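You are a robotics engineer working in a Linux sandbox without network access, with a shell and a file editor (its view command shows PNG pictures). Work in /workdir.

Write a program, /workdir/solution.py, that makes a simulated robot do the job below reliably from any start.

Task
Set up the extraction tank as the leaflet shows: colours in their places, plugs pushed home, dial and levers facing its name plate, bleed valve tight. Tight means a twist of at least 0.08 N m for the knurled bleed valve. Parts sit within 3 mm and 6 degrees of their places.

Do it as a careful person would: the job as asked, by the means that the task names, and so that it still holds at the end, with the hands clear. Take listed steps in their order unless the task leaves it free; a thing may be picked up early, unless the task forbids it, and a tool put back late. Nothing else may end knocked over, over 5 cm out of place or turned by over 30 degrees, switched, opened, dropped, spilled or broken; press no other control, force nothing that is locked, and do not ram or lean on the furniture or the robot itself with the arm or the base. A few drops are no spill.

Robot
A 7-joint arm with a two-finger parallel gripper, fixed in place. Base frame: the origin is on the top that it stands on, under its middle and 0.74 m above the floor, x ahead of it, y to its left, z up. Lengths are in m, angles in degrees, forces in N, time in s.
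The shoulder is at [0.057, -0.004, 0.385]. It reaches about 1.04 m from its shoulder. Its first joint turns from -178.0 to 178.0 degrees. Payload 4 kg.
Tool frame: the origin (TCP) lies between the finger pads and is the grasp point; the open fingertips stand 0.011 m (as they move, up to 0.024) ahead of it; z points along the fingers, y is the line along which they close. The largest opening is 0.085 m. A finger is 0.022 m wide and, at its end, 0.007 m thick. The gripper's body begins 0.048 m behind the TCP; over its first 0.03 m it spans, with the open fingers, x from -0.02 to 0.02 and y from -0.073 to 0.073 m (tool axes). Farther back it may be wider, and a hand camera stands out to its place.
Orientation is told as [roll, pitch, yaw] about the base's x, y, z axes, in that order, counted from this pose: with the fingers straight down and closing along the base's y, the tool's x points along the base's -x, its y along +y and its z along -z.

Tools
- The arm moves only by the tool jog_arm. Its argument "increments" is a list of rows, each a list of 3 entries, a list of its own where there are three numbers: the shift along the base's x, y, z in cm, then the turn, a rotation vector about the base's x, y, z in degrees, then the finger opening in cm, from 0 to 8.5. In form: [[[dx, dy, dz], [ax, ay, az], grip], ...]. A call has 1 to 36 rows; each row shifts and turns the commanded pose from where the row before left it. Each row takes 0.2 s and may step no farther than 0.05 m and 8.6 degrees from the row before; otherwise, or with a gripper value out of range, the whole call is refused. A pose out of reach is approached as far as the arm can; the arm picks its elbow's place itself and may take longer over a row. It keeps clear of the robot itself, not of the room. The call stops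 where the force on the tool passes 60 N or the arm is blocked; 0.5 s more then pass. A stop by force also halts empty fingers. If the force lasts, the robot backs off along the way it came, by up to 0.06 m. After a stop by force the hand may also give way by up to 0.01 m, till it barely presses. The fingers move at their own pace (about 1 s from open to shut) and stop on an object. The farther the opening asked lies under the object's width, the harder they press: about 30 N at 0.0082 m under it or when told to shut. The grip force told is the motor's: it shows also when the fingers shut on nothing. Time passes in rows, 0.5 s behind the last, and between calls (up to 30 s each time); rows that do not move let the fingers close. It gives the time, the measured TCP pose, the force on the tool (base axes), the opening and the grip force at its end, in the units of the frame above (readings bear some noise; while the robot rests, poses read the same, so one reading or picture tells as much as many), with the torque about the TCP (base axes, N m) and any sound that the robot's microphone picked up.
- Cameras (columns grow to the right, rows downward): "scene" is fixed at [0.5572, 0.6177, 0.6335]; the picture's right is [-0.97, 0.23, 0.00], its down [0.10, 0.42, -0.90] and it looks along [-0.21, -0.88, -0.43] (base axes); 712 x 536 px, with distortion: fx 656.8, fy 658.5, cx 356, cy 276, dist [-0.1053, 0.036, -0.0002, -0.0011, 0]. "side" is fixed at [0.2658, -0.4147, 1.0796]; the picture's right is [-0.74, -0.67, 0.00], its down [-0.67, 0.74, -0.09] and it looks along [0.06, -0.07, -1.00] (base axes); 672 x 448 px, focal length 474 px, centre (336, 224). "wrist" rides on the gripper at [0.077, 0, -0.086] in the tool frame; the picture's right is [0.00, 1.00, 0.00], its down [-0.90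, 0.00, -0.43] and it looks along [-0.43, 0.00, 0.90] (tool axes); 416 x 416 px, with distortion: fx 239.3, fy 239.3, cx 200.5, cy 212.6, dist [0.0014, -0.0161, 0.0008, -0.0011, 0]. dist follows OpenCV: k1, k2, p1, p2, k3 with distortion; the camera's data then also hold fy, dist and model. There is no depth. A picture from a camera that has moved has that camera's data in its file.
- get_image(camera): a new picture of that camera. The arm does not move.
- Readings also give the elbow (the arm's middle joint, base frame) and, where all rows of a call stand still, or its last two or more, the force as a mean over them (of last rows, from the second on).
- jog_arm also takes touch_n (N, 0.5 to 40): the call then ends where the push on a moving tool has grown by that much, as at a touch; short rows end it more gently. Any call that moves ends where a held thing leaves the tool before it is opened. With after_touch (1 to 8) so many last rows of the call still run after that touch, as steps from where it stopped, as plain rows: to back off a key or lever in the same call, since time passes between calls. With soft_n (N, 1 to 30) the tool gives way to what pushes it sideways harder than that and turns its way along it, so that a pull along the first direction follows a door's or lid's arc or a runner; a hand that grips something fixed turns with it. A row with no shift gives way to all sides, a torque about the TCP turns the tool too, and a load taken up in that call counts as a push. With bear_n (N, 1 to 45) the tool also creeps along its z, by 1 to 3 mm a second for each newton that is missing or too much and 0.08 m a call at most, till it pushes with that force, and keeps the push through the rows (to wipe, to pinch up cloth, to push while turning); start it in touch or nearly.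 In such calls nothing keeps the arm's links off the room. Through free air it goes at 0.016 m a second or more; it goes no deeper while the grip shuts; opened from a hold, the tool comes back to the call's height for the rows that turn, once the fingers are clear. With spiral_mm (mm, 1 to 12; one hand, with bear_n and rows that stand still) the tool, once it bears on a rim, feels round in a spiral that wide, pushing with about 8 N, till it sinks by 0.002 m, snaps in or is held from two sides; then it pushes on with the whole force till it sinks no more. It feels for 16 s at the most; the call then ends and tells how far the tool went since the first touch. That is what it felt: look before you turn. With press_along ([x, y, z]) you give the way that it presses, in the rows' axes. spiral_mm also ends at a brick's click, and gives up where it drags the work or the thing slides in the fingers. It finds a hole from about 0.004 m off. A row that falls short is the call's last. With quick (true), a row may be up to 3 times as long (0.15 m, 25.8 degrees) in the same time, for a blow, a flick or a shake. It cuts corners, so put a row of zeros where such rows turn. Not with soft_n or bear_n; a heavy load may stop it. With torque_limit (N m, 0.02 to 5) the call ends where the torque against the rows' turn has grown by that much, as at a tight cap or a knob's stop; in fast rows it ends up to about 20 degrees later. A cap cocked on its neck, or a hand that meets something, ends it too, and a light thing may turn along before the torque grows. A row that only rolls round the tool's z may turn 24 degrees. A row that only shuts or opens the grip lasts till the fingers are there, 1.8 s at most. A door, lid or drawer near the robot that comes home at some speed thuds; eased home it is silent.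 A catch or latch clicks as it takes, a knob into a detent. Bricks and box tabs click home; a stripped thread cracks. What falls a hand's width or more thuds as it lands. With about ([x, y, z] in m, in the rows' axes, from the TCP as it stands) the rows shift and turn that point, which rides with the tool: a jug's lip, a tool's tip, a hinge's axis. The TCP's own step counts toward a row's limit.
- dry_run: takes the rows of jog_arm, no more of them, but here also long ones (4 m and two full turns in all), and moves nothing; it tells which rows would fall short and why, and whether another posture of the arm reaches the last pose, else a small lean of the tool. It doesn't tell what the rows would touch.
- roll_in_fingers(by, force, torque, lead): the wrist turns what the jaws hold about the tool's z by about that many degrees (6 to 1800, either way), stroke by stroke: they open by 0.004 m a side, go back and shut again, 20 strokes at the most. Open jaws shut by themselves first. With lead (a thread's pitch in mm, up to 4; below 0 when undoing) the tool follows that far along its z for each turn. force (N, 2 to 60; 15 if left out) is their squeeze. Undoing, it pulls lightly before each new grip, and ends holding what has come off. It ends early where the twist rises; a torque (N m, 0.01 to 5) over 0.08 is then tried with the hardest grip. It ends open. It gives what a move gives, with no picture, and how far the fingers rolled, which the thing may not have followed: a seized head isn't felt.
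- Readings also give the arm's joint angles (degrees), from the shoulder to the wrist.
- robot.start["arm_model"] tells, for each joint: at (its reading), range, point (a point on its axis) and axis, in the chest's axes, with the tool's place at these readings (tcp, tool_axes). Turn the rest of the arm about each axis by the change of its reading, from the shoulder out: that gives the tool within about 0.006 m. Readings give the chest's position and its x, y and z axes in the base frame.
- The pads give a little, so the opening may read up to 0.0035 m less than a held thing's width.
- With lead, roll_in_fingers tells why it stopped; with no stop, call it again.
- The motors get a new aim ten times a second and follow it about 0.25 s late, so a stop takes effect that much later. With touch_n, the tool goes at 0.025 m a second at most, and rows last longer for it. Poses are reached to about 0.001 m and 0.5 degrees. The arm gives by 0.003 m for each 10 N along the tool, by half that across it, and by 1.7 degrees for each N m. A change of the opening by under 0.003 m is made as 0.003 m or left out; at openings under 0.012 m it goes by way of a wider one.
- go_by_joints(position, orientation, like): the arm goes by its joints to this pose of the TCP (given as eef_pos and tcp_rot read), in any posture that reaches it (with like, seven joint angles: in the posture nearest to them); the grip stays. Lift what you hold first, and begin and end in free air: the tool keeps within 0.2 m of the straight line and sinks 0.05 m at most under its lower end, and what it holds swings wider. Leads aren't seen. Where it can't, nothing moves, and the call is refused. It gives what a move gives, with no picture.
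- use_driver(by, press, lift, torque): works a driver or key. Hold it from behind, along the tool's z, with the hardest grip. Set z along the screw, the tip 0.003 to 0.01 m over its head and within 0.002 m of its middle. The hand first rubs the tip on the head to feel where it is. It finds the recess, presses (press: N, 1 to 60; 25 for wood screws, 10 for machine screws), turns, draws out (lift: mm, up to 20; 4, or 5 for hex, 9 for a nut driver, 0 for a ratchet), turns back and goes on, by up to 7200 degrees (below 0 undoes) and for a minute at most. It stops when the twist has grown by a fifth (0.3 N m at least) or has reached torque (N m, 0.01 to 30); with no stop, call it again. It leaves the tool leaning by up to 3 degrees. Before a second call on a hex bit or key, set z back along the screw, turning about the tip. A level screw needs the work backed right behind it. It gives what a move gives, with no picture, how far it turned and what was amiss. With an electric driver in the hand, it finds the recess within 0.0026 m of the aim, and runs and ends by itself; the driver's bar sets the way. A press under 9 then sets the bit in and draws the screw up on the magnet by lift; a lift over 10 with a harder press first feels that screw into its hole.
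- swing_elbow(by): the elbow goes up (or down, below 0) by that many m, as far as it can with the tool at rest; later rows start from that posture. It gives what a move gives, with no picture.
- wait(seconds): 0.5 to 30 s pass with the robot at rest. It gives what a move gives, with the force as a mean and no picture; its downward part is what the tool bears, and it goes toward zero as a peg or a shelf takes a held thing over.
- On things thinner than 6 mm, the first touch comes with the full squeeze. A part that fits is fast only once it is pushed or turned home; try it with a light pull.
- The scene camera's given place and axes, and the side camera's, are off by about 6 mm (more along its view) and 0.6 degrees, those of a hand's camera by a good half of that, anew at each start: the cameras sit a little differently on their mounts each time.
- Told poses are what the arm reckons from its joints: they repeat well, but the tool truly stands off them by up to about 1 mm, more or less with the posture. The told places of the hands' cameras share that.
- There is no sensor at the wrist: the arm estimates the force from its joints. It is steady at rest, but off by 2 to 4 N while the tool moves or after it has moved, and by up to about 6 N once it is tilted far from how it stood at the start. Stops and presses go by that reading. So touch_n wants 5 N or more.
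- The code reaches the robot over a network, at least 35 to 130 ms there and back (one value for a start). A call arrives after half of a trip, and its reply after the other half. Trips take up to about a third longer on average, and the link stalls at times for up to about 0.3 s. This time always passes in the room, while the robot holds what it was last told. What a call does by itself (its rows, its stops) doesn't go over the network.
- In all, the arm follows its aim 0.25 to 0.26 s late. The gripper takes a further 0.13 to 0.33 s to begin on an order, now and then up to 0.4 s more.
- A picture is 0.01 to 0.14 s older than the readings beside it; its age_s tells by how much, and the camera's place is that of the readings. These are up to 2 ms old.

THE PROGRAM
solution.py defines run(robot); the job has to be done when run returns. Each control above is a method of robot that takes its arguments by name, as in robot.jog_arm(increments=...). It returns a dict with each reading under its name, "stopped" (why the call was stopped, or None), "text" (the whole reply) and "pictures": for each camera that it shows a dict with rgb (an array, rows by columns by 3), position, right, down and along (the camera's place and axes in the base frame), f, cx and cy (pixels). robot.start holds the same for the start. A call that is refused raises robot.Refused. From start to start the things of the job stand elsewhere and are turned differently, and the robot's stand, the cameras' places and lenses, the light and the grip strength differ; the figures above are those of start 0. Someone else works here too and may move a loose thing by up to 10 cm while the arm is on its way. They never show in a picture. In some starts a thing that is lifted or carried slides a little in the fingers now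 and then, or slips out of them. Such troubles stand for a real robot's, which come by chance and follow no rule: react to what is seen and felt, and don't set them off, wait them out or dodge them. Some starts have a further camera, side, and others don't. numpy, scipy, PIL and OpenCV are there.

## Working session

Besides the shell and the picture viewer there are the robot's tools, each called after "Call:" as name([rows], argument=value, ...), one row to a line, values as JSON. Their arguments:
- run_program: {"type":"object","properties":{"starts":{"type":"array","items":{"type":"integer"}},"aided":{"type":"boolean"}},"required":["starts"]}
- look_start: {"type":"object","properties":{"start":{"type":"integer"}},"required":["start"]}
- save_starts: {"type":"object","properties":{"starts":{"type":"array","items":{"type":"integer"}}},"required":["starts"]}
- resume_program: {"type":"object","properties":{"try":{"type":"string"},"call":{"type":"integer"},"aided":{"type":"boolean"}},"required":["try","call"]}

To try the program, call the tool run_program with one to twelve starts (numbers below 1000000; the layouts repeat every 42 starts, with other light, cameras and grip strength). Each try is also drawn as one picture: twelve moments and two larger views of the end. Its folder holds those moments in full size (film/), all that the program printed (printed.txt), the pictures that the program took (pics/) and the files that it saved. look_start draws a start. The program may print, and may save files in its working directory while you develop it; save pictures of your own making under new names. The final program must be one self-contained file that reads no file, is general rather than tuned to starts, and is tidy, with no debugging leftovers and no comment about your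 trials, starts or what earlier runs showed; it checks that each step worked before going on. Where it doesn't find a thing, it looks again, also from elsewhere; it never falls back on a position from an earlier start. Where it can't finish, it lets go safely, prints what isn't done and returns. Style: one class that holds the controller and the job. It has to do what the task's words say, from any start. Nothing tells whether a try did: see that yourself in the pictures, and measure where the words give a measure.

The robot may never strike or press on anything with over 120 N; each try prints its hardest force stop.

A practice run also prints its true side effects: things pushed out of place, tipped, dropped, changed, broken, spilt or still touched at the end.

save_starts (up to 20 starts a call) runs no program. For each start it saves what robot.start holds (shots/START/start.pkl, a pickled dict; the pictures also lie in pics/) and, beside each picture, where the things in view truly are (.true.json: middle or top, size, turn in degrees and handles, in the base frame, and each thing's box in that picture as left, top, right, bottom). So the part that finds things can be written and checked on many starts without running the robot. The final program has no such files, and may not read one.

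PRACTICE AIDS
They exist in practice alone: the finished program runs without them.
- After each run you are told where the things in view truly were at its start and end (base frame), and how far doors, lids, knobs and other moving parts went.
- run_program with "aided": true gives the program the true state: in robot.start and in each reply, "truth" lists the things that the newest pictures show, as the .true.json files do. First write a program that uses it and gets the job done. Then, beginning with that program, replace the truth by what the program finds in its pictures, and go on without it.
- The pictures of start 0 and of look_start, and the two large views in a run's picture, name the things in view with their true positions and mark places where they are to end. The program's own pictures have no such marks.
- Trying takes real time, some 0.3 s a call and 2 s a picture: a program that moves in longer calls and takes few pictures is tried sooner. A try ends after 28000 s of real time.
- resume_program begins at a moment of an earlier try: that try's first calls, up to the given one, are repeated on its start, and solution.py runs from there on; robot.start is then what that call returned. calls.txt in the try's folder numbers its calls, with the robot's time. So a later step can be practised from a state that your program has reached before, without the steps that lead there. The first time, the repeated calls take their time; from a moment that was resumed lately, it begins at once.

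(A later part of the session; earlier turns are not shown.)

```bash
cd /workdir && cat src/c_plan.py src/c_parts.py
```

```text
# ---------------------------------------------------------------- choosing grips

WIDE = 0.085
FREE = 0.024          # round the hand while it travels
GAP = 4 * MM          # between a pad and a part while the fingers go round it
SNUG = [0.1, 0.2, 0.2, 0.2, 0.1, 0.2]     # slack of a part's pose in the fingers
LOST = 0.33           # a held part that shows no better than this has moved in the fingers
PECKS = np.concatenate([radius * turn(EZ, np.arange(0, 360, step)) @ EX
                        for radius, step in ((0, 360), (1.9 * MM, 60), (3.7 * MM, 36))])


@lru_cache(None)
def finger_planes(width):
    """The faces (blocks, 6, 4) of the finger on the tool's +y side."""
    planes = [np.unique(ConvexHull(block).equations.round(7), axis=0) for block in hand_blocks(width)[1:10:2]]
    return np.array([np.resize(p, (6, 4)) for p in planes], np.float32)


def hand_room(poses, width, things):
    """How near the hand comes to the things at each of many poses; it may come nearer to the table."""
    width = round(width, 3)
    balls = placed(hand_balls(width), poses).astype(np.float32)
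    room = np.minimum(clearance(balls, things, False), clearance(balls, []) + GAP)
    edges = [carry(t.T, t.body.points[::2 if t.body.small else 1]) for t in things
             if np.linalg.norm(poses[:, :3, 3] - middle_of(t), axis=1).min() < t.body.size + 0.06]
    if edges:
        local = carry(inverse(poses).astype(np.float32), np.concatenate(edges).astype(np.float32))
        local[..., 1] = np.abs(local[..., 1])
        near = np.all(np.abs(local - [0, width / 2 + 0.015, -0.02]) < [0.022, 0.028, 0.052], -1)
        planes = finger_planes(width)
        depth = np.einsum("nk,bfk->nbf", local[near], planes[..., :3]) + planes[..., 3]
        np.minimum.at(room, np.nonzero(near)[0], depth.max(2).min(1))
    return room


def above_table(poses, width):
    """The tool poses, raised as far as it takes to keep the fingertips off the table."""
    lowest = carry(poses, hand_blocks(width)[:4].reshape(-1, 3))[..., 2].min(-1)
    return shifted(poses, np.maximum(-lowest, 0)[..., None] * EZ)


def grips(thing, hold):
    """Tool poses in a thing's frame that take it by a hold as it lies, and how poor each grip is."""
    down = -thing.T[2, :3]
    if hold.closing is not None:
        lines = np.array([hold.closing, -hold.closing])
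    else:
        lines = turn(EZ, np.arange(0, 360, 15)) @ (EX if stands(thing) else unit(np.cross(EZ, down)))
    lines = lines[np.abs(lines @ down) < (0.55 if stands(thing) else 0.25 if hold.flat else 0.35)]
    if hold.flat:
        lines = unit(lines - np.outer(lines @ down, down))[:2 * (abs(down[2]) < 0.15)]
    if not len(lines):
        return np.zeros((0, 4, 4)), np.zeros(0)
    plumb = -EZ if stands(thing) else down
    ahead = plumb - (lines @ plumb)[:, None] * lines
    tilts = np.arange(-60, 61, 15 if thing.body.small else 5)
    R = (axes(ahead, np.cross(lines, ahead))[:, None] @ turn(EY, tilts)).reshape(-1, 1, 1, 3, 3)
    tip, centre = finger_reach(hold.width), hold.contacts.mean(0)
    anchors = hold.contacts[spread_out(hold.contacts, -np.linalg.norm(hold.contacts - centre, axis=1),
                                       (3.5 if thing.body.small else 7.5) * MM, 24)]
    depths = np.array([-1, 2, 4, 7, 11, 16] if thing.body.small else [1, 3, 5, 7]) * MM
    offsets = field(np.array([0, -7, 7] if hold.closing is EZ else [0]) * MM, 0, tip - depths)
    poses = frame(R, anchors[:, None] - (R @ offsets[..., None])[..., 0]).reshape(-1, 4, 4)
    poses = inverse(thing.T) @ above_table(thing.T @ poses, hold.width)
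    keys = np.c_[poses[:, :3, 3] / (2 * MM), poses[:, :3, 1:3].reshape(-1, 6) * 50]
    poses = poses[np.unique(keys.round(), axis=0, return_index=True)[1]]
    local = carry(inverse(poses).astype(np.float32), hold.contacts.astype(np.float32))
    inside = np.minimum(np.minimum(0.011 - np.abs(local[..., 0]), tip - local[..., 2]), local[..., 2] - tip + 0.03)
    share = (inside > 0.5 * MM) / np.maximum((inside > 0.5 * MM).sum(1, keepdims=True), 1)
    pinch = share @ hold.contacts
    length = np.sqrt(12 * np.maximum(share @ np.sum(hold.contacts ** 2, 1) - np.sum(pinch ** 2, 1), 0))
    local = carry(inverse(poses).astype(np.float32), thing.body.points[::8].astype(np.float32))
    buried = np.max((tip - local[..., 2]) * (np.abs(local[..., 0]) < 0.014), 1)
    costs = (hold.cost + 1.2 * np.maximum(17 - length / MM, 0) + 2 * np.maximum(5.5 - inside.max(1) / MM, 0)
             + (0.06 if thing.body.small else 0.25) * np.linalg.norm(pinch - thing.body.middle, axis=1) / MM
             + 0.4 * np.maximum(buried / MM - 24, 0)
             + 0.3 * np.abs(between(poses[:, :3, 1], down) - 90) * (not stands(thing)))
    sure = (length > min(3.5 * MM, np.ptp(hold.contacts, axis=0).max())) & (inside.max(1) > 3.2 * MM)
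    return poses[sure], costs[sure]


def tightness(room):
    """The cost of little room for the hand; without room it is past all others."""
    return np.where(room > 0.4 * MM, 4 * np.maximum(GAP - 0.2 * MM - room, 0) / MM + np.maximum(8 - room / MM, 0) / 4, 999)


def awkwardness(arm, poses, weight):
    """The cost of leaning the tool; out of reach it is past all others."""
    tilt = between(poses[..., :3, 2], -EZ)
    return np.where(in_reach(arm, poses) & (tilt < 77), weight * tilt + 0.3 * np.maximum(tilt - 48, 0), 999)


def make_site(base, frames, depth=0.0, sinks=0.0, costs=0.0, push=False, screwed=False):
    """Where a thing may go: poses in the frame of a base (or the robot's), each so deep in a hole.

    A thing that has found the hole sinks below its rim by more than sinks under a light touch.
    """
    frames = np.reshape(frames, (-1, 4, 4))
    return SimpleNamespace(base=base, frames=frames, depth=depth, sinks=sinks, costs=np.zeros(len(frames)) + costs,
                           push=push, screwed=screwed)


def goals_of(site):
    return site.frames if site.base is None else site.base.T @ site.frames


def all_round(frames, step=15):
    return (np.reshape(frames, (-1, 1, 4, 4)) @ frame(turn(EZ, np.arange(0, 360, step)))).reshape(-1, 4, 4)


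def room_to_take(thing, picks, width, others):
    """The least room that the hand has as it comes down round a thing to each of many poses."""
    opening = width + 2 * GAP
    room = hand_room(picks, opening, [thing, *others])
    for rise, opening, things in ((0, width + MM, [thing]), (0.015, opening, others), (0.035, opening, others)):
        ok = room > 0
        if ok.any():
            found = hand_room(shifted(picks[ok], rise * EZ), opening, things)
            room[ok] = np.minimum(room[ok], found if rise else np.sign(found))
    return room


def promising(totals, worst, test):
    """Pairs of a grip and a goal with their costs, sampled so as to avoid grips and goals that test badly."""
    totals, doubts, found = totals.copy(), np.random.default_rng(0).uniform(0, 3, totals.shape), []
    for _ in range(5):
        first = np.argsort(totals + doubts, axis=None)[:50]
        i, j = np.unravel_index(first[totals.flat[first] < worst], totals.shape)
        if len(i):
            costs = test(i, j)
            found += zip(totals[i, j] + costs, i, j)
            totals[i, j] = 999
            for row in np.unique(i):
                doubts[row] += min(costs[i == row].min(), 10) / 2
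            for column in np.unique(j):
                doubts[:, column] += min(costs[j == column].min(), 10) / 4
    return sorted(found)


def best_move(arm, thing, site, others, worst, strain):
    """The best way to take a thing to a site with room for the hand, or None if all cost more than the worst.

    A thing that is held keeps its grip. strain gives the cost of the arm's posture at a tool pose.
    """
    goals, best, held = goals_of(site), None, thing.in_hand is not None
    for hold in [thing.hold] if held else thing.body.holds:
        poses, costs = (inverse(thing.in_hand)[None], np.zeros(1)) if held else grips(thing, hold)
        costs = costs + awkwardness(arm, thing.T @ poses, 0.05) + 30 * (site.push and not hold.firm)
        if site.screwed:
            costs[between(poses[:, :3, 2], -EZ) + np.linalg.norm(poses[:, :2, 3], axis=1) / MM > 1 + 4 * held] = 999
        keep = np.argsort(costs)[:min(np.sum(costs < worst), 300000 // len(goals))]
        poses, picks = poses[keep], thing.T @ poses[keep]
        places = goals @ poses[:, None]
        turned = 3 - np.einsum("nmij,nij->nm", places[..., :3, :3], picks[:, :3, :3])
        pairs = costs[keep, None] + site.costs + awkwardness(arm, places, 0.15) + 0.7 * turned
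        order, strains = np.argsort(pairs.min(1, initial=999))[:2400], {}
        for chunk in np.split(order, np.arange(40, len(order), 40)):
            chunk = chunk[pairs[chunk].min(1, initial=999) < worst - 3]
            if not len(chunk):
                break
            totals = pairs[chunk]
            if not held:
                totals += tightness(room_to_take(thing, picks[chunk], hold.width, others))[:, None]
            for cost, i, j in promising(totals, worst - 1, lambda i, j: tightness(
                    hand_room(places[chunk[i], j], hold.width + GAP, others))):
                i = chunk[i]
                if cost < worst - 1 and i not in strains:
                    strains[i] = 0 if held else strain(picks[i])
                if cost + strains.get(i, 999) < worst - 1:
                    cost += strains[i] + strain(places[i, j])
                    if cost < worst:
                        best = SimpleNamespace(thing=thing, hold=hold, grip=poses[i], site=site, goal=j, cost=cost)
                        worst = cost
    return best


def best_shove(arm, thing, others, strain):
    """How to turn a bar that lies across the arm's way by one of its ends: the hand's opening, pose and stroke."""
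    hold, best, worst = thing.body.holds[0], None, 900
    holds = grips(thing, hold)[0]
    holds = holds[between(holds[:, :3, 2], -EZ) < 41]
    tilt, bearing, yaw = field(np.arange(0, 61, 10), [-20, 0, 20], [-20, 0, 20, 160, 180, 200]).T
    ahead = heading(thing.T[:3, 3] - arm.shoulder)
    R = turn(EZ, ahead + bearing) @ turn(EY, -tilt) @ turn(EZ, yaw) @ DOWN
    tips = carry(frame(R), hand_blocks(0)[:2].reshape(-1, 3))
    lowest = tips[np.arange(len(R)), tips[..., 2].argmin(1)]
    for end, side, angle in field([-1, 1], [-1, 1], [12, 25]):
        pivot = frame(p=[-end * 0.038, 0, 0])
        moved = thing.T @ pivot @ frame(turn(EZ, -end * side * angle)) @ inverse(pivot)
        stroke = -side * (0.088 * np.tan(np.radians(angle)) + 0.02) * thing.T[:3, 1]
        starts = frame(R, spot(thing.T, [end * 0.048, side * (hold.width / 2 + 0.02), 0.021]) - lowest)
        room = np.minimum(hand_room(starts, 0, [thing, *others]), hand_room(shifted(starts, stroke), 0, others))
        costs = tightness(room) + np.maximum(awkwardness(arm, starts, 0.2), awkwardness(arm, shifted(starts, stroke), 0.2))
        costs += 500 * stretch(arm, moved @ holds).min() - 3000 * min(
            clearance(placed(body_balls(thing.body), moved[None]), others, False)[0], 0)
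        for k in np.argsort(costs)[:6]:
            cost = costs[k] + strain(starts[k])
            if cost < worst:
                best, worst = (0, starts[k], stroke), cost
    return best


def best_rake(arm, thing, others, strain, top):
    """How to draw a small thing out of a tight spot with the inside of a finger: the hand's opening, pose and stroke."""
    points, centre, best, worst = carry(thing.T, thing.body.points[::3]), middle_of(thing), None, 900
    tilt, aside, height = field(np.arange(-40, 41, 20), np.array([-9, 0, 9]) * MM, np.arange(0.5, 14, 1.6) * MM).T
    for way in turn(EZ, np.arange(0, 360, 15)) @ EX:
        stroke, across = 0.028 * way, np.cross(EZ, way)
        moved = shifted(thing.T, np.linspace(0, 0.9, 5)[:, None] * stroke)
        spare = np.minimum(clearance(placed(body_balls(thing.body), moved), others, False), 0.02)
        if spare.min() < spare[0] - 2 * MM or spare[-1] < spare[0] + 6 * MM or inset(top, centre + stroke) < 0.04:
            continue
        for opening, side, _ in field([0.05, WIDE], [-1, 1], 0):
            R, tip = axes(-EZ, side * across) @ turn(EY, tilt), finger_reach(opening)
            poses = frame(R, centre + aside[:, None] * across - tip * R[..., 2])
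            lowest = carry(poses, hand_blocks(opening)[:4].reshape(-1, 3))[..., 2].min(1)
            poses = shifted(poses, (points[:, 2].min() + height - lowest)[:, None] * EZ)
            local = carry(inverse(poses), points)
            depth = np.where(np.abs(local[..., 0]) < 0.012, tip - local[..., 2], 0)
            rear = np.where(depth > 0, (points - centre) @ way, 0).min(1)
            starts = shifted(poses, (rear - 2.5 * MM + opening / 2)[:, None] * way)
            room = np.min([hand_room(shifted(starts, rise * EZ), opening, [thing, *others]) for rise in (0, 0.015)]
                          + [hand_room(shifted(starts, share * stroke), opening, others) for share in (0.5, 1)], 0)
            costs = (tightness(room) + awkwardness(arm, starts, 0.2) + 999 * (depth.max(1) < 5 * MM)
                     + 500 * np.abs(aside) + 2000 * np.maximum(height, 4 * MM) - 1000 * spare[-1])
            cost = costs.min() + (strain(starts[costs.argmin()]) if costs.min() < worst else 0)
            if cost < worst:
                best, worst = (opening, starts[costs.argmin()], stroke), cost
    return best


# ---------------------------------------------------------------- the robot's and the job's shapes (mm)

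def attitudes(*groups):
    """Rotations in which a body may rest, from groups of (yaw step, tip angle, rolls)."""
    return np.concatenate([
        (turn(EZ, np.arange(0, 360, step))[:, None] @ turn(EX, tip) @ turn(EZ, np.array(rolls))).reshape(-1, 3, 3)
        for step, tip, rolls in groups])


def halo(x, y, colour="table"):
    """Patches of the ground's colour round a body."""
    return [(p, EZ * x * y / 15, colour) for a, b in rim_lines(x, y, 0) for p in stations(a, b, 25)]


def hold(width, contacts, closing=None, cost=0, flat=False, firm=True):
    """A way to grip: the points midway between the pads, and the closing line (None: any across z).

    A flat hold is for a part that lies down; a firm one is fit for pushing a plug home.
    """
    return SimpleNamespace(width=width * MM, contacts=np.array(contacts, float) * MM, closing=closing, cost=cost,
                           flat=flat, firm=firm and not flat)


def bar(width, length, z0, z1):
    return hold(width, field(np.arange(-length, length + 1, 4), 0, np.arange(z0, z1, 1.5)), EY)


def shank(width, z0, z1):
    return hold(width, stations((0, 0, z0), (0, 0, z1), 1))


def lengthwise(length, radius):
    return hold(length, field(*[np.linspace(-0.7, 0.7, 5) * radius] * 2, length / 2), EZ, 10)


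def small(**details):
    return shape(**{"slack": np.array([5, 5, 5, 15, 15, 15]), "round": True, "small": True,
                    "twofold": False, "shy": (), **details})


def large(**details):
    return shape(**{"slack": np.array([20, 20, 0.01, 0.01, 0.01, 10]), "round": False, "small": False,
                    "twofold": False, "shy": (), "rests": attitudes((20, 0, [0])), "pitch": 4, **details})


def tumbled(body):
    """A large body as it is searched for after a fall: at any height, and tipped."""
    rests = attitudes((20, 0, [0]), *[(30, tip, [0, 90, 180, 270]) for tip in (20, 45)])
    return SimpleNamespace(**{**vars(body), "rests": rests, "heights": np.arange(20, 115, 15),
                              "slack": np.array([12, 12, 12, 12, 12, 12])})


def tube(colour):
    return small(
        rods=[post(9, 0, 50, "grey"), post(9.02, 30, 48.2, colour)], holes=[(0, 0, 2, 50, 8)],
        mark=(colour, [0, 0, 39], 7), heights=np.arange(9, 50, 7), foot=9 * MM, berths=[9], berth_depth=18,
        rests=attitudes((360, 0, [0]), (20, 90, [0]), (45, 60, [0]), (45, 105, [0])),
        holds=[shank(18, 3, 50), lengthwise(50, 9)])


def cartridge(colour):
    return small(
        rods=[post(2.85, 0, 9, "white"), post(9.25, 12, 69.8, "white"), post(9.3, 42.8, 64.8, colour),
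              post(11.1, 69.8, 71)], holes=[(0, 0, 35, 71, 8)],
        mark=(colour, [0, 0, 54], 7), heights=np.arange(10, 75, 7), foot=3 * MM, berths=[9.3], berth_depth=18,
        rests=attitudes((360, 0, [0]), (60, 15, [0]), (20, 88, [0]), (30, 70, [0]), (30, 106, [0])),
        holds=[shank(18.6, 13, 68), lengthwise(71, 2)])


def leaflet():
    """The sheet, in a frame that leans back with it, and the room behind it."""
    lean = turn(EX, 63.3)
    return large(
        lines=[line for edges in ((-210, 210, 0, 297), (77, 195, 14, 85)) for line in box_lines((*edges, 0, 0))[:4]],
        glass=[(-212, 212, 0, 299, -150, 0.5)], rests=attitudes((20, 63.3, [0])),
        patches=[((x, y, 0), 1000 * EZ, "grey") for x in (-195, -70, 65, 203) for y in (7, 40, 90, 180)]
        + [((x, y, 0), 1000 * EZ, "teal") for x in (85, 110, 136, 160, 187) for y in (22, 72)]
        + [([x, -15, 0] @ lean, 1000 * EZ @ lean, "table") for x in np.linspace(-200, 200, 15)],
        mark=("teal", [136, 50, 0], 20), heights=[45])


ROW = (-46, 0, 46)
COLOURS = ("red", "yellow", "blue")
STOPCOCK = small(
    rods=[post(2.8, 0, 9, "white"), post(7.45, 9, 35, "white"), ((0, -6, 20.3), (0, -11.4, 20.3), 3.3, None)],
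    boxes=[(-1.6, 1.6, -19, -11.4, 12, 29.8, "orange")], holes=[(0, 0, 26, 35, 3)], round=False,
    mark=("orange", [0, -15, 21], 5), heights=np.arange(3, 40, 5), foot=3 * MM, berths=[3, 4.5], berth_depth=11,
    rests=attitudes((30, 0, [0]), (24, 90, [-75, 75, -130, 130])),
    holds=[shank(14.9, 9, 35), hold(26.4, stations((0, -5.8, 12), (0, -5.8, 30), 1), EY, 10, firm=False), lengthwise(35, 2)]
    + [hold(26, stations((s * 2.4, -6.6, 12), (s * 2.4, -6.6, 30), 0.5), turn(EZ, -s * 18) @ EY, -4, flat=True) for s in (-1, 1)])
GAUGE = small(
    rods=[post(3.7, 0, 10.3), post(6.7, 10.3, 18.3), post(3.8, 18.3, 26),
          ((0, -9.8, 46), (0, 9.8, 46), 20.7, "black"), ((0, -10, 46), (0, -9.8, 46), 19.5, "white")],
    patches=[(r * n + z * EZ, 40 * (n - EZ), "yellow") for r, z in ((3.7, 6), (6.7, 14))
             for n in turn(EZ, np.arange(0, 360, 45)) @ EX], shy=("white", "yellow"),
    mark=("black", [0, 0, 46], 12), heights=[11, 20, 30, 45, 55], foot=4.5 * MM, berths=[4.5], berth_depth=11, round=False,
    rests=attitudes((30, 0, [0]), (30, 88, [0, 180]), (45, 40, [0, 180]), (30, 100, [-90, 90])),
    holds=[hold(19.8, field(np.arange(-12, 13, 4), 0, np.arange(32, 64, 2)), EY)]
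    + [hold(41.4, stations((0, -9, 46), (0, 9, 46), 1), turn(EY, roll) @ EX, 6 + abs(roll) / 4) for roll in (0, -25, 25, -50, 50)])
VALVE = small(
    rods=[post(4.5, 0, 16), post(12.6, 16, 29, "yellow")],
    mark=("yellow", [0, 0, 23], 8), heights=[6, 13, 22, 32], foot=4.8 * MM, berths=[4.5], berth_depth=11,
    rests=attitudes((360, 0, [0]), (360, 180, [0]), (30, 70, [0]), (30, 90, [0])), holds=[shank(25.4, 16, 29)])
TANK = large(
    boxes=[(-88, 88, -50, 50, 0, 9.5, "grey")], lines=rim_lines(88, 50, 72) + rim_lines(80, 42, 72),
    glass=[(-88, 88, y, y + 8, 9, 72) for y in (-50, 42)] + [(x, x + 8, -50, 50, 9, 72) for x in (-88, 80)],
    patches=halo(98, 60), mark=("grey", [0, 0, 9], 20), heights=[9], twofold=True)
RACK = large(
    boxes=[(-79, 79, -41, 41, 0, 3.5, "white"), (-66, 66, -16, 16, 3.5, 30, "white")],
    holes=[(x, 0, 4, 30, 9.8) for x in ROW], mark=("white", [0, 0, 15], 14), heights=[21],
    patches=halo(89, 51, "tinted") + [((x, 0, 30.1), 100 * EZ, "black") for x in ROW],
    slack=np.array([20, 20, 4, 2, 2, 10]), twofold=True, holds=[bar(32, 40, 5, 30)])
LID = large(
    boxes=[(-88, 88, -50, 50, 8, 16, "teal"), (-62, 62, -13, 13, 16, 30, "teal")], glass=[(-79, 79, -41, 41, 0, 8)],
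    rods=[post(9.7, 16, 30, "yellow", x, 33) for x in (-66, 66)], mark=("teal", [0, 0, 20], 20), heights=[26],
    holes=[(x, 0, 21, 30, 3.4) for x in ROW] + [(-66, 33, 19, 30, 5.3), (66, 33, 19, 30, 5.6)],
    slack=np.array([20, 20, 4, 2, 2, 10]), holds=[bar(26, 32, 17, 30)])
BOARD = large(
    boxes=[(-85, 85, -120, 120, 0, 6, "grey"), (-72, 72, -105, 50, 6, 20, "grey"), (-72, 72, 64, 106, 6, 24, "grey")],
    holes=[(x, y, 11, 20, 3.5) for x in (-50, 0, 50) for y in (28, -25)]
    + [(x, 85, 6, 24, 10) for x in (-50, 0, 50)] + [(x, -85, 9, 20, 5) for x in (-40, 40)],
    patches=halo(95, 130), mark=("grey", [0, 0, 15], 25), heights=[15])
STAND = large(boxes=[(-200, 143, -118, 235, 0, 118, "grey")], pitch=200,
              rods=[post(60, 0, 290), post(30, 0, 1200, x=-50, y=175)])
FINGERS = large(
    lines=[(np.multiply(a, [1, s, 1]), np.multiply(b, [1, s, 1])) for s in (-1, 1) for a, b in (
        ((-10, 42.47, 6), (-10, 42.47, -22)), ((-7, 42.82, 10), (7, 42.82, 10)), ((10.5, 44, 7.68), (10.5, 49, 7.68)),
        ((11, 44.49, 6), (11, 44.49, -23)), ((11, 49.54, 7), (11, 49.54, -23)), ((11, 45, -26.5), (11, 49, -26.5)))],
    patches=[((0, 0, 0), EZ, "grey")], pitch=1)
WALL = large(boxes=[(-1500, 1500, 220, 1000, 0, 2000, "grey")], pitch=1000)
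UNSEEN = large(boxes=[(-1500, 1500, -1500, 1500, 0, 270, "grey")], pitch=1000)
LARGE_THINGS = {"leaflet": leaflet(), "board": BOARD, "tank": TANK, "lid": LID, "rack": RACK}
SMALL_THINGS = {**{f"{c} cartridge": cartridge(c) for c in COLOURS}, "gauge": GAUGE, "valve": VALVE,
                **{f"{c} tube": tube(c) for c in COLOURS}, **{f"stopcock {k}": STOPCOCK for k in (1, 2, 3)}}
BODIES = {**LARGE_THINGS, **SMALL_THINGS}
```

```bash
cd /workdir && cat src/d_motion.py src/b_search.py; cat dev/lib2.py dev/spy.py
```

```text
# ---------------------------------------------------------------- the job

class Stuck(Exception):
    """The job can't go on."""


class Slipped(Exception):
    """The held part has left the fingers."""


class TankJob:
    """The arm's controller and the job that it does."""

    def __init__(self, robot):
        self.robot = robot
        self.arm = measure_arm(robot.start)
        self.chance = np.random.default_rng(0)
        self.mount, self.camera_offsets, self.cast = CAMERA, [], np.zeros(2, np.float32)
        self.top = None
        self.things = {"stand": make_thing(STAND, frame(), "stand")}
        self.assembly = []
        self.held = None
        self.dead_ends = []
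        self.close_views = []
        self.set_aside, self.laid, self.touches = [], False, 0
        self.opening = WIDE
        self.aim = None
        self.note(robot.start)

    # ------------------------------------------------------------ moving

    def note(self, reply):
        self.reply, self.joints, self.width = reply, np.array(reply["joint angles"]), reply["width"]
        self.tool = frame(Rotation.from_euler("xyz", reply["tcp_rot"], degrees=True).as_matrix() @ DOWN,
                          reply["eef_pos"])
        self.force = reply["wrist_force"][2]
        if self.aim is None or reply["stopped"] or self.force < 6 and np.any(np.greater(gap(self.aim, self.tool), (2 * MM, 1.2))):
            self.aim = self.tool
        if self.held:
            self.held.T = self.tool @ self.held.in_hand
            self.held.fast |= "snap" in reply["text"].partition("heard")[2]
            if "left the tool" in (reply["stopped"] or "") or self.width < self.opening + 2 * MM:
                raise Slipped
        return reply

    def line(self, T, step=0.02, **options):
        """Moves the tool straight to a pose."""
        shift, twist = T[:3, 3] - self.aim[:3, 3], rotvec(T[:3, :3] @ self.aim[:3, :3].T)
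        n = int(np.clip(np.ceil(max(np.linalg.norm(shift) / step, np.linalg.norm(twist) / 7)), 1, 36))
        self.aim = T
        row = [list(shift / n * 100), list(twist / n), self.opening * 100]
        return self.note(self.robot.jog_arm(increments=[row] * n, **options))

    def set_opening(self, opening):
        opening = float(np.clip(opening, 0, WIDE))
        if opening != self.opening:
            self.opening = opening
            self.line(self.aim)

    def besides(self, thing):
        return [other for other in self.things.values() if other is not thing and other is not self.held]

    def obstacles(self):
        return self.besides(None)

    def load_balls(self):
        """Balls in the tool's frame that cover the hand and what it holds."""
        balls = hand_balls(round(self.width, 3))
        if self.held:
            balls = np.r_[balls, placed(body_balls(self.held.body), self.held.in_hand[None])[0]]
        return balls

    def load_room(self, poses):
        return clearance(placed(self.load_balls(), poses), self.obstacles())

    def arm_room(self, joints):
        return clearance(arm_balls(self.arm, joints), self.obstacles())

    def good_postures(self, T):
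        """Joint angles that reach a pose with room for the links, and the cost of each."""
        swings = np.array([0, -12, 12, -25, 25, -40, 40, -55, 55])
        found = postures(self.arm, T, swings)
        spare = np.minimum(found - self.arm.range[:, 0], self.arm.range[:, 1] - found)
        spare[:, 3] += 6
        cost = (0.6 * np.tile(np.abs(swings), 2) + 0.1 * np.abs(found[:, 4]) + 2 * np.maximum(22 - spare.min(1), 0)
                + 2 * np.maximum(18 - np.abs(found[:, 5]), 0) + 60 * (found[:, 5] < 0))
        good = (spare.min(1) > 7) & in_reach(self.arm, T)
        if good.any():
            good[good] = self.arm_room(found[good]) > 0.024
        return found[good], cost[good]

    def strain(self, T):
        """The cost of the arm's posture as it comes down to a pose."""
        if any(np.all(np.less(gap(T, other), (0.015, 20))) for other in self.dead_ends):
            return 999
        return 0.12 * max(self.good_postures(shifted(T, rise * EZ))[1].min(initial=9999) for rise in (0, 0.05))

    def over(self, T):
        """The lowest pose straight over the given one at which the hand and its load are in free air."""
        poses = shifted(T, np.arange(0, 0.2, 0.006)[:, None] * EZ)
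        rise = np.minimum(self.load_room(poses), FREE).argmax()
        return pulled_in(self.arm, poses[rise]) if rise else T

    def rooms(self, path):
        """The least room that the links and the hand have in many postures, and that between the two."""
        return np.array([self.arm_room(path).min(), self.load_room(forward(self.arm, path)[2]).min(),
                         own_room(self.arm, path, self.load_balls()[::10]).min()])

    def leg_is_clear(self, start, end, margins):
        """Whether the links and the hand keep their margins on the way between two postures."""
        sweep = np.linalg.norm(np.diff(arm_balls(self.arm, np.linspace(start, end, 5)), axis=0), axis=-1).sum(0).max()
        return np.all(self.rooms(np.linspace(start, end, int(sweep / 0.012 + np.abs(end - start)[4:].max() / 3) + 3)) > margins)

    def raised(self, joints, lift):
        T = shifted(forward(self.arm, joints[None])[2][0], lift * EZ)
        found = postures(self.arm, pulled_in(self.arm, T), np.arange(-60, 61, 5))
        return found[np.abs(found - joints).sum(1).argmin()]

    def route(self, end):
        """Joint angles to pass on the way to the given ones, or None; a load keeps near the straight line."""
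        both = np.array([self.joints, end])
        halfway = forward(self.arm, both)[2][:, :3, 3].mean(0)
        margins, ways = np.minimum(self.rooms(both), FREE) - 4 * MM, [[]]
        for lift in (0.04, 0.08, 0.14, 0.22, 0.32):
            a, b = (self.raised(q, lift) for q in both)
            m = steered(self.arm, both.mean(0), halfway + lift * EZ)
            ways += [[m], [a], [b], [a, b]]
        for way in ways:
            if np.all(np.abs(np.reshape(way, (-1, 7)) - self.arm.range.mean(1)) < np.ptp(self.arm.range, axis=1) / 2 - 2):
                stops = [q for leg in zip([self.joints, *way], [*way, end])
                         for q in straight_legs(self.arm, *leg, 0.06 if self.held else 0.15)]
                if all(self.leg_is_clear(*leg, margins) for leg in zip([self.joints, *stops], stops)):
                    return stops
        return None

    def swing_leg(self, T, joints):
        """Goes by the joints to a pose; where the robot won't, the tool is led along the same way."""
        angles = Rotation.from_matrix(T[:3, :3] @ DOWN).as_euler("xyz", degrees=True)
        try:
            reply = self.robot.go_by_joints(position=list(T[:3, 3]), orientation=list(angles), like=list(joints))
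            self.aim = T
            self.note(reply)
        except self.robot.Refused:
            path = np.linspace(self.joints, joints, int(np.abs(joints - self.joints).max() / 12) + 2)
            all(not self.line(pose)["stopped"] for pose in [*forward(self.arm, path)[2][1:-1], T])
        if not self.reply["stopped"] and 5 * MM < gap(self.tool, T)[0] < 0.04:
            self.line(T)
        return not self.reply["stopped"] and gap(self.tool, T)[0] < 0.02

    def swing_to(self, T):
        """Takes the tool to a pose in free air; tells whether it got there."""
        ends, costs = self.good_postures(T)
        routes = (self.route(end) for end in ends[np.argsort(costs + 0.15 * np.abs(ends - self.joints).max(1))[:4]])
        stops = next(filter(None, routes), None)
        return bool(stops) and all(map(self.swing_leg, [*forward(self.arm, np.array(stops))[2][:-1], T], stops))

    def travel(self, T):
        """Takes the tool straight up into free air, across and straight down to a pose; tells whether it got there."""
        start, end = self.over(self.aim), self.over(T)
        if start is not self.aim:
            self.line(start)
        return self.swing_to(end) and (end is T or not self.line(T)["stopped"])

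    def aloft(self, T):
        """The pose, raised till the hand and its load are well above the whole assembly."""
        top = max(carry(member.T, member.body.corners)[:, 2].max() for member in self.assembly)
        balls = placed(self.load_balls(), T[None])[0]
        return pulled_in(self.arm, shifted(T, max(top + FREE + MM - np.min(balls[:, 2] - balls[:, 3]), 0) * EZ))



# ---------------------------------------------------------------- finding things by their colours

def ramp(value, soft):
    return np.clip(0.5 + value / (2 * soft), 0, 1)


def tints(image):
    logs = np.log(image.astype(np.float32) + 4)
    return logs[..., [0, 2]] - logs[..., 1:2]


def colour_cast(views):
    """The camera's tint, taken from the green table top."""
    found = np.concatenate([tints(v.image)[(v.free > 0) & (np.abs(v.image.max(2) - 138) < 108)] for v in views])
    green = -found.sum(1)
    low, high = np.percentile(green, [60, 90])
    return np.median(found[(green > low) & (green < high)], 0) + np.float32([0.2, 0.12])


def colour_maps(view, cast):
    """For each colour's name, how much each pixel looks like it (0 to 1)."""
    u, v = np.moveaxis(tints(view.image) - cast, -1, 0)
    hue, depth = np.degrees(np.arctan2(v, u)), np.hypot(u, v)
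    maps = {name: ramp(half - np.abs(wrap(hue - at)), 4) * ramp(depth - least, 0.3 * least)
            for name, (at, half, least) in HUES.items()}
    maps["table"] = ramp(-u - v - 0.17, 0.05) * ramp(0.5 - depth, 0.05) * ramp(-v + 0.01, 0.03)
    maps["grey"] = ramp(0.17 - np.abs(u + v), 0.05) * ramp(0.36 - depth, 0.06)
    maps["tinted"] = ramp(depth - 0.17, 0.05)
    bright = view.image.mean(2)
    around = cv2.medianBlur(np.where(view.free > 0, bright, np.median(bright)).astype(np.uint8), 71)
    light = np.log((bright + 8) / (around + 8.0))
    maps["white"] = maps["grey"] * ramp(light + 0.12, 0.3) * ramp(0.3 - (v - u), 0.15)
    maps["black"] = ramp(-light - 0.3, 0.25) * ramp(0.4 - depth, 0.1) * ramp(0.3 - np.abs(u + v), 0.1)
    return {name: m.astype(np.float32) for name, m in maps.items()}


def table_heading(picture):
    """The direction from the robot in which the fixed camera sees most of the green top."""
    steps = np.arange(-0.85, 0.85, 0.01)
    places = field(steps, steps, 0)
    rgb = sample(picture["rgb"], project(SimpleNamespace(lens=lens_of(picture), T=told_camera(picture)), places))
    seen = (np.abs(np.linalg.norm(places, axis=1) - 0.6) < 0.25) & rgb.any(1)
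    green = -tints(rgb[seen]).sum(1)
    return heading(places[seen][green > 0.65 * np.percentile(green, 92)].mean(0))


def table_top(views):
    """The green top: its outline (rows of inward normal and offset) and how much of it is bare round each place."""
    steps = np.arange(-1.2, 1.2, 0.005)
    places = np.stack(np.meshgrid(steps, steps, [0.0]), -1)[:, :, 0]
    green = sum(sample(v.maps["table"] * v.free, project(v, places)) for v in views)
    green = green > 0.6 * sum(sample(v.free, project(v, places)) for v in views) + 0.05
    green = cv2.morphologyEx(green.astype(np.uint8), cv2.MORPH_OPEN, np.ones((5, 5), np.uint8))
    _, labels, stats, _ = cv2.connectedComponentsWithStats(cv2.dilate(green, np.ones((9, 9), np.uint8)))
    green = (green > 0) & (labels == 1 + stats[1:, cv2.CC_STAT_AREA].argmax())
    return SimpleNamespace(edges=-ConvexHull(places[green][:, :2]).equations,
                           bare=0.005 * cv2.distanceTransform(green.astype(np.uint8), cv2.DIST_L2, 5))


def bare_round(top, points):
    return sample(top.bare, (points[..., :2] + 1.2) / 0.005)


def inset(top, points):
    """How far points lie inside the table's outline."""
    return np.min(points[..., :2] @ top.edges[:, :2].T + top.edges[:, 2], -1)


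def pinhole(view, local):
    return local[..., :2] / np.maximum(local[..., 2:], 0.02) * np.float32(view.lens.f) + np.float32(view.lens.centre)


def likeness(body, poses, views):
    """How well the body's colours agree with the views at each of many poses (0 to 1)."""
    paint, scores, areas = body.paint, [], []
    for name in np.unique(paint.colours):
        points, normals = (a[paint.colours == name].astype(np.float32) for a in (paint.points, paint.normals))
        areas.append(np.linalg.norm(normals, axis=1).sum())
        agreed, seen = 0.035 * areas[-1] * (name in body.shy), 0.1 * areas[-1]
        for view in views:
            T = (inverse(view.T) @ poses).astype(np.float32)
            local = carry(T, points)
            pixels = pinhole(view, local)
            facing = np.einsum("nij,nij->ni", normals @ np.swapaxes(T[:, :3, :3], 1, 2), local)
            weight = np.maximum(-facing / np.maximum(local[..., 2], 0.02), 0) * sample(view.free, pixels)
            agreed += np.sum(weight * sample(view.maps[name], pixels), 1)
            seen += weight.sum(1)
        scores.append(agreed / seen)
    return np.exp(np.average(np.log(np.array(scores) + 0.15), 0, np.array(areas) ** 0.25)) - 0.15


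def spread_out(places, scores, apart, most):
    """Indices of the best places that keep apart from each other."""
    chosen, open_ = [], np.ones(len(scores), bool)
    while open_.any() and len(chosen) < most:
        chosen.append(np.where(open_, scores, -np.inf).argmax())
        open_ &= np.linalg.norm(places - places[chosen[-1]], axis=1) > apart
    return np.array(chosen, int)


def ground_level(places, others):
    """How much higher than on the board a small thing would lie at places."""
    level = np.zeros(len(places))
    for other in others:
        local = carry(inverse(other.T), places)[:, :2]
        for box in other.body.boxes if not other.body.small else ():
            inside = np.all((local > box[:2, 0]) & (local < box[:2, 1]), 1) & (box[2, 1] < 0.12)
            level = np.maximum(level, inside * (other.T[2, 3] + box[2, 1] - 0.024))
    return level


def sightings(body, views, others, centre, radius, top):
    """Points round a centre at which the views agree on the body's telling colour."""
    name, _, spacing = body.mark
    steps = np.arange(-radius, radius, 0.6 * spacing * MM)
    places = np.stack(np.meshgrid(centre[0] + steps, centre[1] + steps, centre[2] + np.array(body.heights) * MM), -1).reshape(-1, 3)
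    places = places[(np.linalg.norm(places[:, :2] - centre[:2], axis=1) < radius) & (inset(top, places) > -0.7 * body.size)]
    places = (places + body.small * ground_level(places, others)[:, None] * EZ).astype(np.float32)
    votes, seen = 0, 0.4
    for view in views:
        blur = 0.4 * spacing * MM * view.lens.f[0] / np.linalg.norm(view.T[:3, 3] - centre)
        pixels = pinhole(view, carry(inverse(view.T).astype(np.float32), places))
        votes += sample(cv2.GaussianBlur(view.maps[name] * view.free, (0, 0), blur), pixels)
        seen += sample(view.free, pixels)
    votes = votes / seen
    places, votes = places[votes > 0.04].astype(float), votes[votes > 0.04]
    for other in others:
        votes *= distance_to(other.body, carry(inverse(other.T), places)) > 0
< truncated lines 302-353 >
...a thing's frame at which a foot of a radius would stand in one of its holes."""
    return [frame(p=[x, y, floor]) for x, y, floor, _, r in thing.body.holes if -0.2 * MM < r - radius < 1.5 * MM]


def overlaps(thing, other):
    """Whether two small parts claim the same room."""
    core = np.concatenate([stations(a, b, 3 * MM) for a, b, _ in thing.body.rods])
    return np.mean(distance_to(other.body, carry(inverse(other.T) @ thing.T, core)) < -2 * MM) > 0.25


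def without(view, things):
    """The view with the things blanked out."""
    free = view.free.copy()
    for thing in things:
        pixels = np.clip(project(view, carry(thing.T, thing.body.points)), -999, 999)
        cv2.fillConvexPoly(free, cv2.convexHull(pixels.round().astype(np.int32)), 0)
    return SimpleNamespace(**{**vars(view), "free": cv2.erode(free, np.ones((3, 3), np.uint8))})


def candidates(body, views, others, centre, radius, top, chance, breadth):
    """Things that might be the body somewhere round a centre, each with its merit, the best first."""
    rest = [without(view, [other for other in others if other.body.small]) for view in views]
    places = sightings(body, rest, others, centre, radius, top)
    mark, slack, apart = np.array(body.mark[1]) * MM, np.array(body.slack), 2.2 * body.mark[2] * MM
    poses = frame(body.rests, places[:, None] - body.rests @ mark).reshape(-1, 4, 4)
    poses = poses[carry(poses, body.points[::10])[..., 2].min(1) > -8 * MM]
    sites = []
    if len(poses):
        scores, marks = likeness(body, poses, rest), spot(poses, mark)
        for k in spread_out(marks, scores, apart, 10):
            near = np.flatnonzero(np.linalg.norm(marks - marks[k], axis=1) <= apart)
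            near = near[spread_out(landmarks(body, poses[near]), scores[near], 0.6 * body.size, breadth)]
            sites.append(climb(body, poses[near], rest, 0.6 * slack[:3], 0.7 * slack[3:], chance))
    for hole in [o.T @ h for o in others if body.small and stands(o) for h in holes_for(o, body.foot)]:
        poses = hole @ frame(turn(EZ, np.arange(0, 360, 360 if body.round else 15)))
        scores = likeness(body, poses, rest)
        if np.linalg.norm(hole[:2, 3] - centre[:2]) < radius and scores.max() > 0.1:
            sites.append((poses[scores > 0.85 * scores.max()], scores[scores > 0.85 * scores.max()]))
    found, best = [], max([scores.max() for _, scores in sites], default=0)
    for poses, scores in sites:
        most = breadth if scores.max() > 0.9 * best else 4 if scores.max() > 0.6 * best else 1
        for T in poses[spread_out(landmarks(body, poses), scores, 0.4 * body.size, most)]:
            found.append(make_thing(body, T))
            fit(found[-1], views, others, slack, (5, 3, 2, 2))
            found[-1].merit = merit(found[-1], views, others)
    found.sort(key=lambda thing: -thing.merit)
    for thing in found[:3]:
        thing.merit = hop(thing, views, others, slack, chance, 6)
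    small = [other for other in others if other.body.small and body.small]
    return sorted([t for t in found if not any(overlaps(t, other) for other in small)], key=lambda t: -t.merit)


def plate_side(tank, views):
    """How much more the tank's -y wall than its +y wall shows a dark blue plate."""
    contrast = 0
    for view in views:
        for side in (-1, 1):
            if abs(spot(inverse(tank.T), view.T[:3, 3])[1] - side * 0.05) < 0.08:
                continue
            shades = []
            for xs in (np.arange(-40, 41, 4), np.r_[-70:-50:3, 52:72:3]):
                pixels = project(view, carry(tank.T, field(xs, side * 50.5, [14, 16, 18]) * MM))
                rgb = sample(view.image, pixels)[sample(view.free, pixels) > 0] + 4
                shades += [np.median(np.log(rgb[:, 2] / rgb[:, 0]) - 0.5 * np.log(rgb[:, 0]))] if len(rgb) > 9 else []
            if len(shades) == 2:
                contrast -= side * (shades[0] - shades[1])
    return contrast
import pickle,sys,glob,os,time
exec(open('/workdir/dev/lib.py').read())
exec(''.join(open(f).read() for f in sorted(glob.glob('/workdir/src/[d-f]*.py'))))
def job(run,n):
    d=state(run,n); j=TankJob.__new__(TankJob); j.chance=np.random.default_rng(0); j.things=things_of(d); j.dead_ends=[]; j.set_aside=[]; j.close_views=[]
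    for k in ('mount','camera_offsets','cast','top','opening','aim','arm','tool','width','joints'): setattr(j,k,d[k])
    for k,v in d['extra'].items(): setattr(j,k,v)
    j.assembly=[j.things[n] for n in d['assembly']]; j.held=d['held'] and j.things[d['held']]
    return j
def P(*p): return frame(p=np.array(p)*MM)
def desc(m,t):
    if m is None: return 'none'
    t=m.thing; a=t.T@m.grip; b=goals_of(m.site)[m.goal]@m.grip
    return t.name+' > %s cost %.1f w%.1f pick%.0f place%.0f cam%s tip %s'%(m.site.base.name if m.site.base else 'ground',m.cost,m.hold.width/MM,between(a[:3,2],-EZ),between(b[:3,2],-EZ),'+' if b[2,0]>0 else '-',(spot(m.grip,[0,0,finger_reach(m.hold.width)])/MM).round(1))
def job_at(run,n):
    d=pickle.load(open('/workdir/runs/%s/v/%04d.pkl'%(run,n),'rb'))['state']; last=state(run,snaps(run)[-1])
    j=job(run,snaps(run)[-1]); j.things=things_of(d)
    for k in ('opening','aim','tool','width','joints'): setattr(j,k,d[k])
    j.assembly=[j.things[n] for n in d['assembly']]; j.held=d['held'] and j.things[d['held']]
    return j


import pickle,time,traceback,os
np.set_printoptions(precision=1,suppress=True,linewidth=200)
import re
def brief(t):
    t=re.sub(r'; the commanded pose (is now the measured one|now lies on the row.s line, as far along as the tool got)','',t)
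    for a,b in (('the force on the tool changed by as much as was asked','TOUCH'),('it sank and bears again, or is held from two sides','SANK'),('the tool went since the first touch','went'),('stopped in row','stop'),('mean force','mF')): t=t.replace(a,b)
    return t[:300]
class Spy:
    def __init__(s,r,n=0): s.r=r; s.start=r.start; s.Refused=r.Refused; s.n=n; s.log=open('log.txt','w'); s.last=r.start; s.truth=[]; s.job=None; os.makedirs('v',exist_ok=True)
    def say(s,*a): print(*a,file=s.log,flush=True)
    def __getattr__(s,n):
        def f(**kw):
            try: r=getattr(s.r,n)(**kw)
            except s.Refused as e: s.say('REFUSED',n,e); raise
            s.n+=1
            if r.get('truth'): s.truth=r['truth']
            if 'eef_pos' in r:
                s.last=r
                if n=='go_by_joints' and np.linalg.norm(np.subtract(kw['position'],r['eef_pos']))>0.005: s.say('  OFF',s.n,np.subtract(r['eef_pos'],kw['position'])*1000,np.array(kw['like']),np.array(r['joint angles']),brief(r['text'].split('\n')[0]))
                if n!='go_by_joints' or r['stopped']:
                    o=' '.join('%s=%s'%(k[:5],v) for k,v in kw.items() if k not in('increments','press_along','position','orientation','like'))
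                    d=np.sum([q[0] for q in kw['increments']],0)*10 if 'increments' in kw else ''
                    extra=[l for l in r['text'].split('\n') if not l.startswith(('clock','eef_pos','tcp_rot','wrist_','width','grip_f','joint','elbow','chest','truth'))]
                    s.say('    %d %.0fs'%(s.n,r['clock']),n[:4],d,o or '','p',np.array(r['eef_pos'])*1000,'F',np.array(r['wrist_force']),'M',np.array(r['wrist_torque'])*100,'w%.1f g%.0f'%(r['width']*1000,r['grip_force']),brief(' '.join(extra)))
            if n=='roll_in_fingers': s.say('    ROLL',{k:v for k,v in r.items() if k not in ('pictures','text','truth','joint angles','elbow','chest position','chest axes')})
            if n=='get_image':
                pickle.dump(dict(pic=r['pictures'][kw['camera']],truth=r.get('truth'),state=snapshot(s.job,True)),open('v/%04d.pkl'%s.n,'wb'))
            return r
        return f
def snapshot(j,light=False):
    return dict(things={n:(t.T,t.in_hand,t.merit) for n,t in j.things.items()},mount=j.mount,camera_offsets=list(j.camera_offsets),cast=j.cast,top=None if light else j.top,assembly=[t.name for t in j.assembly],held=j.held and j.held.name,opening=j.opening,aim=j.aim,tool=j.tool,width=j.width,joints=j.joints,arm=j.arm,fast=[n for n,t in j.things.items() if t.fast],extra={},grip=j.held and (j.held.imprint and dict(points=j.held.imprint.points,tangents=j.held.imprint.tangents),j.held.hung))
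def restore(j,d):
    j.things={n:make_thing({**BODIES,'stand':STAND,'wall':WALL,'unseen':UNSEEN}[n],T,n) for n,(T,h,m) in d['things'].items()}
    for n,(T,h,m) in d['things'].items(): j.things[n].in_hand=h; j.things[n].merit=m
    for n in d.get('fast',()): j.things[n].fast=True
    j.assembly=[j.things[n] for n in d['assembly']]; j.held=d['held'] and j.things[d['held']]
    for k in ('mount','camera_offsets','cast','top','opening','aim'): setattr(j,k,d[k])
    if d.get('grip') and d['grip'][0]: j.held.imprint=SimpleNamespace(**{**vars(j.held.body),**d['grip'][0],'boxes':[],'rods':[]}); j.held.hung=d['grip'][1]
TRUE={'board':'cartridge board','tank':'extraction tank','lid':'teal tank lid','rack':'white tube rack','gauge':'vacuum gauge','valve':'knurled bleed valve'}
def true_error(spy,t):
    w=t.name.split(); key=TRUE.get(t.name) or ('white stopcock' if w[0]=='stopcock' else w[0]+(' collection tube' if w[-1]=='tube' else ' sorbent cartridge'))
    c=[q for q in spy.truth if q['name']==key]
    if not c: return ''
    mid=spot(t.T,(t.body.corners.min(0)+t.body.corners.max(0))/2); q=min(c,key=lambda q:np.linalg.norm(mid-q['centre']))
    return 'err %s tilt %.0f/%s yaw %.1f/%s'%((mid-q['centre'])*1000,between(t.T[:3,2],EZ),q['tilt'],heading(t.T[:3,0]),q['yaw'])
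def traced(name,before=None,after=None):
    f=getattr(TankJob,name)
    def g(j,*a,**k):
        if before: before(j,*a,**k)
        r=f(j,*a,**k)
        if after: after(j,r,*a,**k)
        return r
    setattr(TankJob,name,g)
def snap(j,tag):
    j.robot.say('SNAP',j.robot.n,tag,'cpu %.0f'%time.process_time()); pickle.dump(snapshot(j),open('v/s%04d.pkl'%j.robot.n,'wb'))
def describe(j,m,t,*a):
    if m is None: return j.robot.say(' choose none')
    t=m.thing; a=t.T@m.grip; b=goals_of(m.site)[m.goal]@m.grip
    j.robot.say(' choose',t.name,'flat'*m.hold.flat,'->',m.site.base.name if m.site.base else 'ground','cost %.1f w%.1f pick%.0f place%.0f cam%s'%(m.cost,m.hold.width/MM,between(a[:3,2],-EZ),between(b[:3,2],-EZ),'+' if b[2,0]>0 else '-'),'tip',spot(m.grip,[0,0,finger_reach(m.hold.width)])/MM)
traced('search',after=lambda j,r,n,v,*a,**k:j.robot.say('  search',j.robot.n,n,len(v),r,'%.2f'%j.things[n].merit if r else '',true_error(j.robot,j.things[n]) if r else ''))
traced('confirm',after=lambda j,r,t,v:j.robot.say('  confirm',j.robot.n,t.name,len(v),r,'%.2f'%t.merit,true_error(j.robot,t)))
traced('calibrate_on_board',after=lambda j,r,v:j.robot.say('  mount',(inverse(CAMERA)@j.mount)[:3,3]/MM,rotvec((inverse(CAMERA)@j.mount)[:3,:3]).round(2).tolist(),len(r),true_error(j.robot,j.things['board'])))
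traced('look_at',after=lambda j,r,*a,**k:r or j.robot.say('  LOOK FAILED',a[:2]))
traced('travel',after=lambda j,r,*a,**k:r or j.robot.say('  TRAVEL FAILED'))
traced('look_closely',before=lambda j,t:snap(j,'locate '+t.name))
traced('hunt',before=lambda j,n:j.robot.say(' HUNT',n))
traced('choose',after=describe)
traced('way_down',after=lambda j,m:(j.robot.say(' WAYDOWN'),describe(j,m,None)))
traced('grasp',after=lambda j,r,*a:j.robot.say(' take',r))
traced('shove',before=lambda j,t:snap(j,'shove'),after=lambda j,r,*a:j.robot.say(' shove',r))
traced('sits_at',after=lambda j,r,t,s:j.robot.say(' sits_at',t.name,r,'%.2f'%t.merit,true_error(j.robot,t),'yaw off %.1f'%wrap(heading(t.T[:3,0])-heading(goals_of(s)[0,:3,0]))))
traced('lower',before=lambda j,m:(snap(j,'lower'),j.robot.say('  goal',j.tool_for(m)[:3,3]/MM),pickle.dump((m.grip,m.hold,m.goal,m.site.frames,(m.site.depth,m.site.sinks),m.site.push,m.site.screwed,m.site.base and m.site.base.name),open('v/m%04d.pkl'%j.robot.n,'wb'))))
traced('touch_down',after=lambda j,r,*a:j.robot.say('  peck %.1f'%(r/MM)))
traced('drag',before=lambda j,t,c:j.robot.say(' DRAG',t.name,rotvec(c[:3,:3]),(spot(c,t.T[:3,3])-t.T[:3,3])/MM))
traced('memorise_load',after=lambda j,r:j.robot.say('  grip',j.robot.n,len(j.held.imprint.points),true_error(j.robot,j.held)))
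traced('install',before=lambda j,n,s:snap(j,'install '+n))
traced('look_over',after=lambda j,r:(snap(j,'over'),j.robot.say('FINAL',final_errors(j))))
def final_errors(j):
    T={}
    for cam in ('scene',):
        for q in j.robot.truth+(j.robot.r.get_image(camera=cam).get('truth') or []): T[q['name'],tuple(np.round(q['centre'],2))]=q
    T=list(T.values()); tk=[q for q in T if q['name']=='extraction tank']
    if not tk: return ''
    out=[]; tk=tk[0]; F=frame(turn(EZ,tk['yaw']),[*tk['centre'][:2],0]); F=F@frame(turn(EZ,180*(F[:3,0]@j.things['tank'].T[:3,0]<0))); L=F@frame(p=[0,0,.065])
    for n,s in j.sites().items():
        t=j.things[n]; w=n.split(); key=TRUE.get(n) or ('white stopcock' if w[0]=='stopcock' else w[0]+(' collection tube' if w[-1]=='tube' else ' sorbent cartridge'))
        G={'tank':F,'rack':F@frame(p=[0,0,.01]),'lid':L}[s.base.name]@s.frames[0]; mid=spot(G,(t.body.corners.min(0)+t.body.corners.max(0))/2); c=[q for q in T if q['name']==key]
        if not c: continue
        q=min(c,key=lambda q:np.linalg.norm(mid-q['centre'])); a=0 if t.body.round else wrap(q['yaw']-heading(F[:3,0])); a=(a+90)%180-90 if n=='rack' else a
        out.append('%s %.1f/%d'%(w[0][0]+w[-1][:2],np.linalg.norm(mid-q['centre'])/MM,round(a))+('t%d'%q['tilt'] if q['tilt']>1 else ''))
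    return ' '.join(out)
traced('put',after=lambda j,r,*a,**k:j.robot.say(' put',r))
def b5(j,t,v): j._t=t.T
traced('touch_up',before=b5,after=lambda j,r,t,v:j.robot.say('  touch_up',t.name,(t.T-j._t)[:2,3]/MM,'sup %.2f'%support(t,v,j.besides(t)),true_error(j.robot,t)))
def b4(j): j._h=j.held.in_hand
traced('check_load',before=b4,after=lambda j,r:j.robot.say('  load',j.robot.n,'%.2f'%j.held.merit,'slid',(spot(j.held.in_hand,j.held.body.middle)-spot(j._h,j.held.body.middle))/MM,rotvec(j.held.in_hand[:3,:3]@j._h[:3,:3].T),true_error(j.robot,j.held)))
def resumed(robot,run,call):
    spy=Spy(robot,call); arm=pickle.load(open('/workdir/runs/%s/v/s%04d.pkl'%(run,call),'rb'))
    robot.start.setdefault('arm_model',None)
    j=TankJob.__new__(TankJob); j.robot=spy; spy.job=j; j.arm=arm['arm']; j.chance=np.random.default_rng(0); restore(j,arm); j.dead_ends=[]; j.set_aside=[]; j.laid=False; j.touches=0; j.force=0; j.close_views=[]; j.tool,j.width,j.joints=arm['tool'],arm['width'],arm['joints']
    m=None; p='/workdir/runs/%s/v/m%04d.pkl'%(run,call)
    if os.path.exists(p):
        g,w,goal,fr,depth,push,screwed,base=pickle.load(open(p,'rb')); j.held.hold=w; m=SimpleNamespace(grip=g,hold=w,goal=goal,site=make_site(base and j.things[base],fr,*depth,0,push,screwed))
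    return j,m
def guarded(j,f):
    try: f()
    except Exception: j.robot.say(traceback.format_exc()); print(traceback.format_exc().strip().split('\n')[-1][-100:])
    snap(j,'end')
def run(robot):
    spy=Spy(robot); j=spy.job=TankJob(spy); guarded(j,j.work)
```

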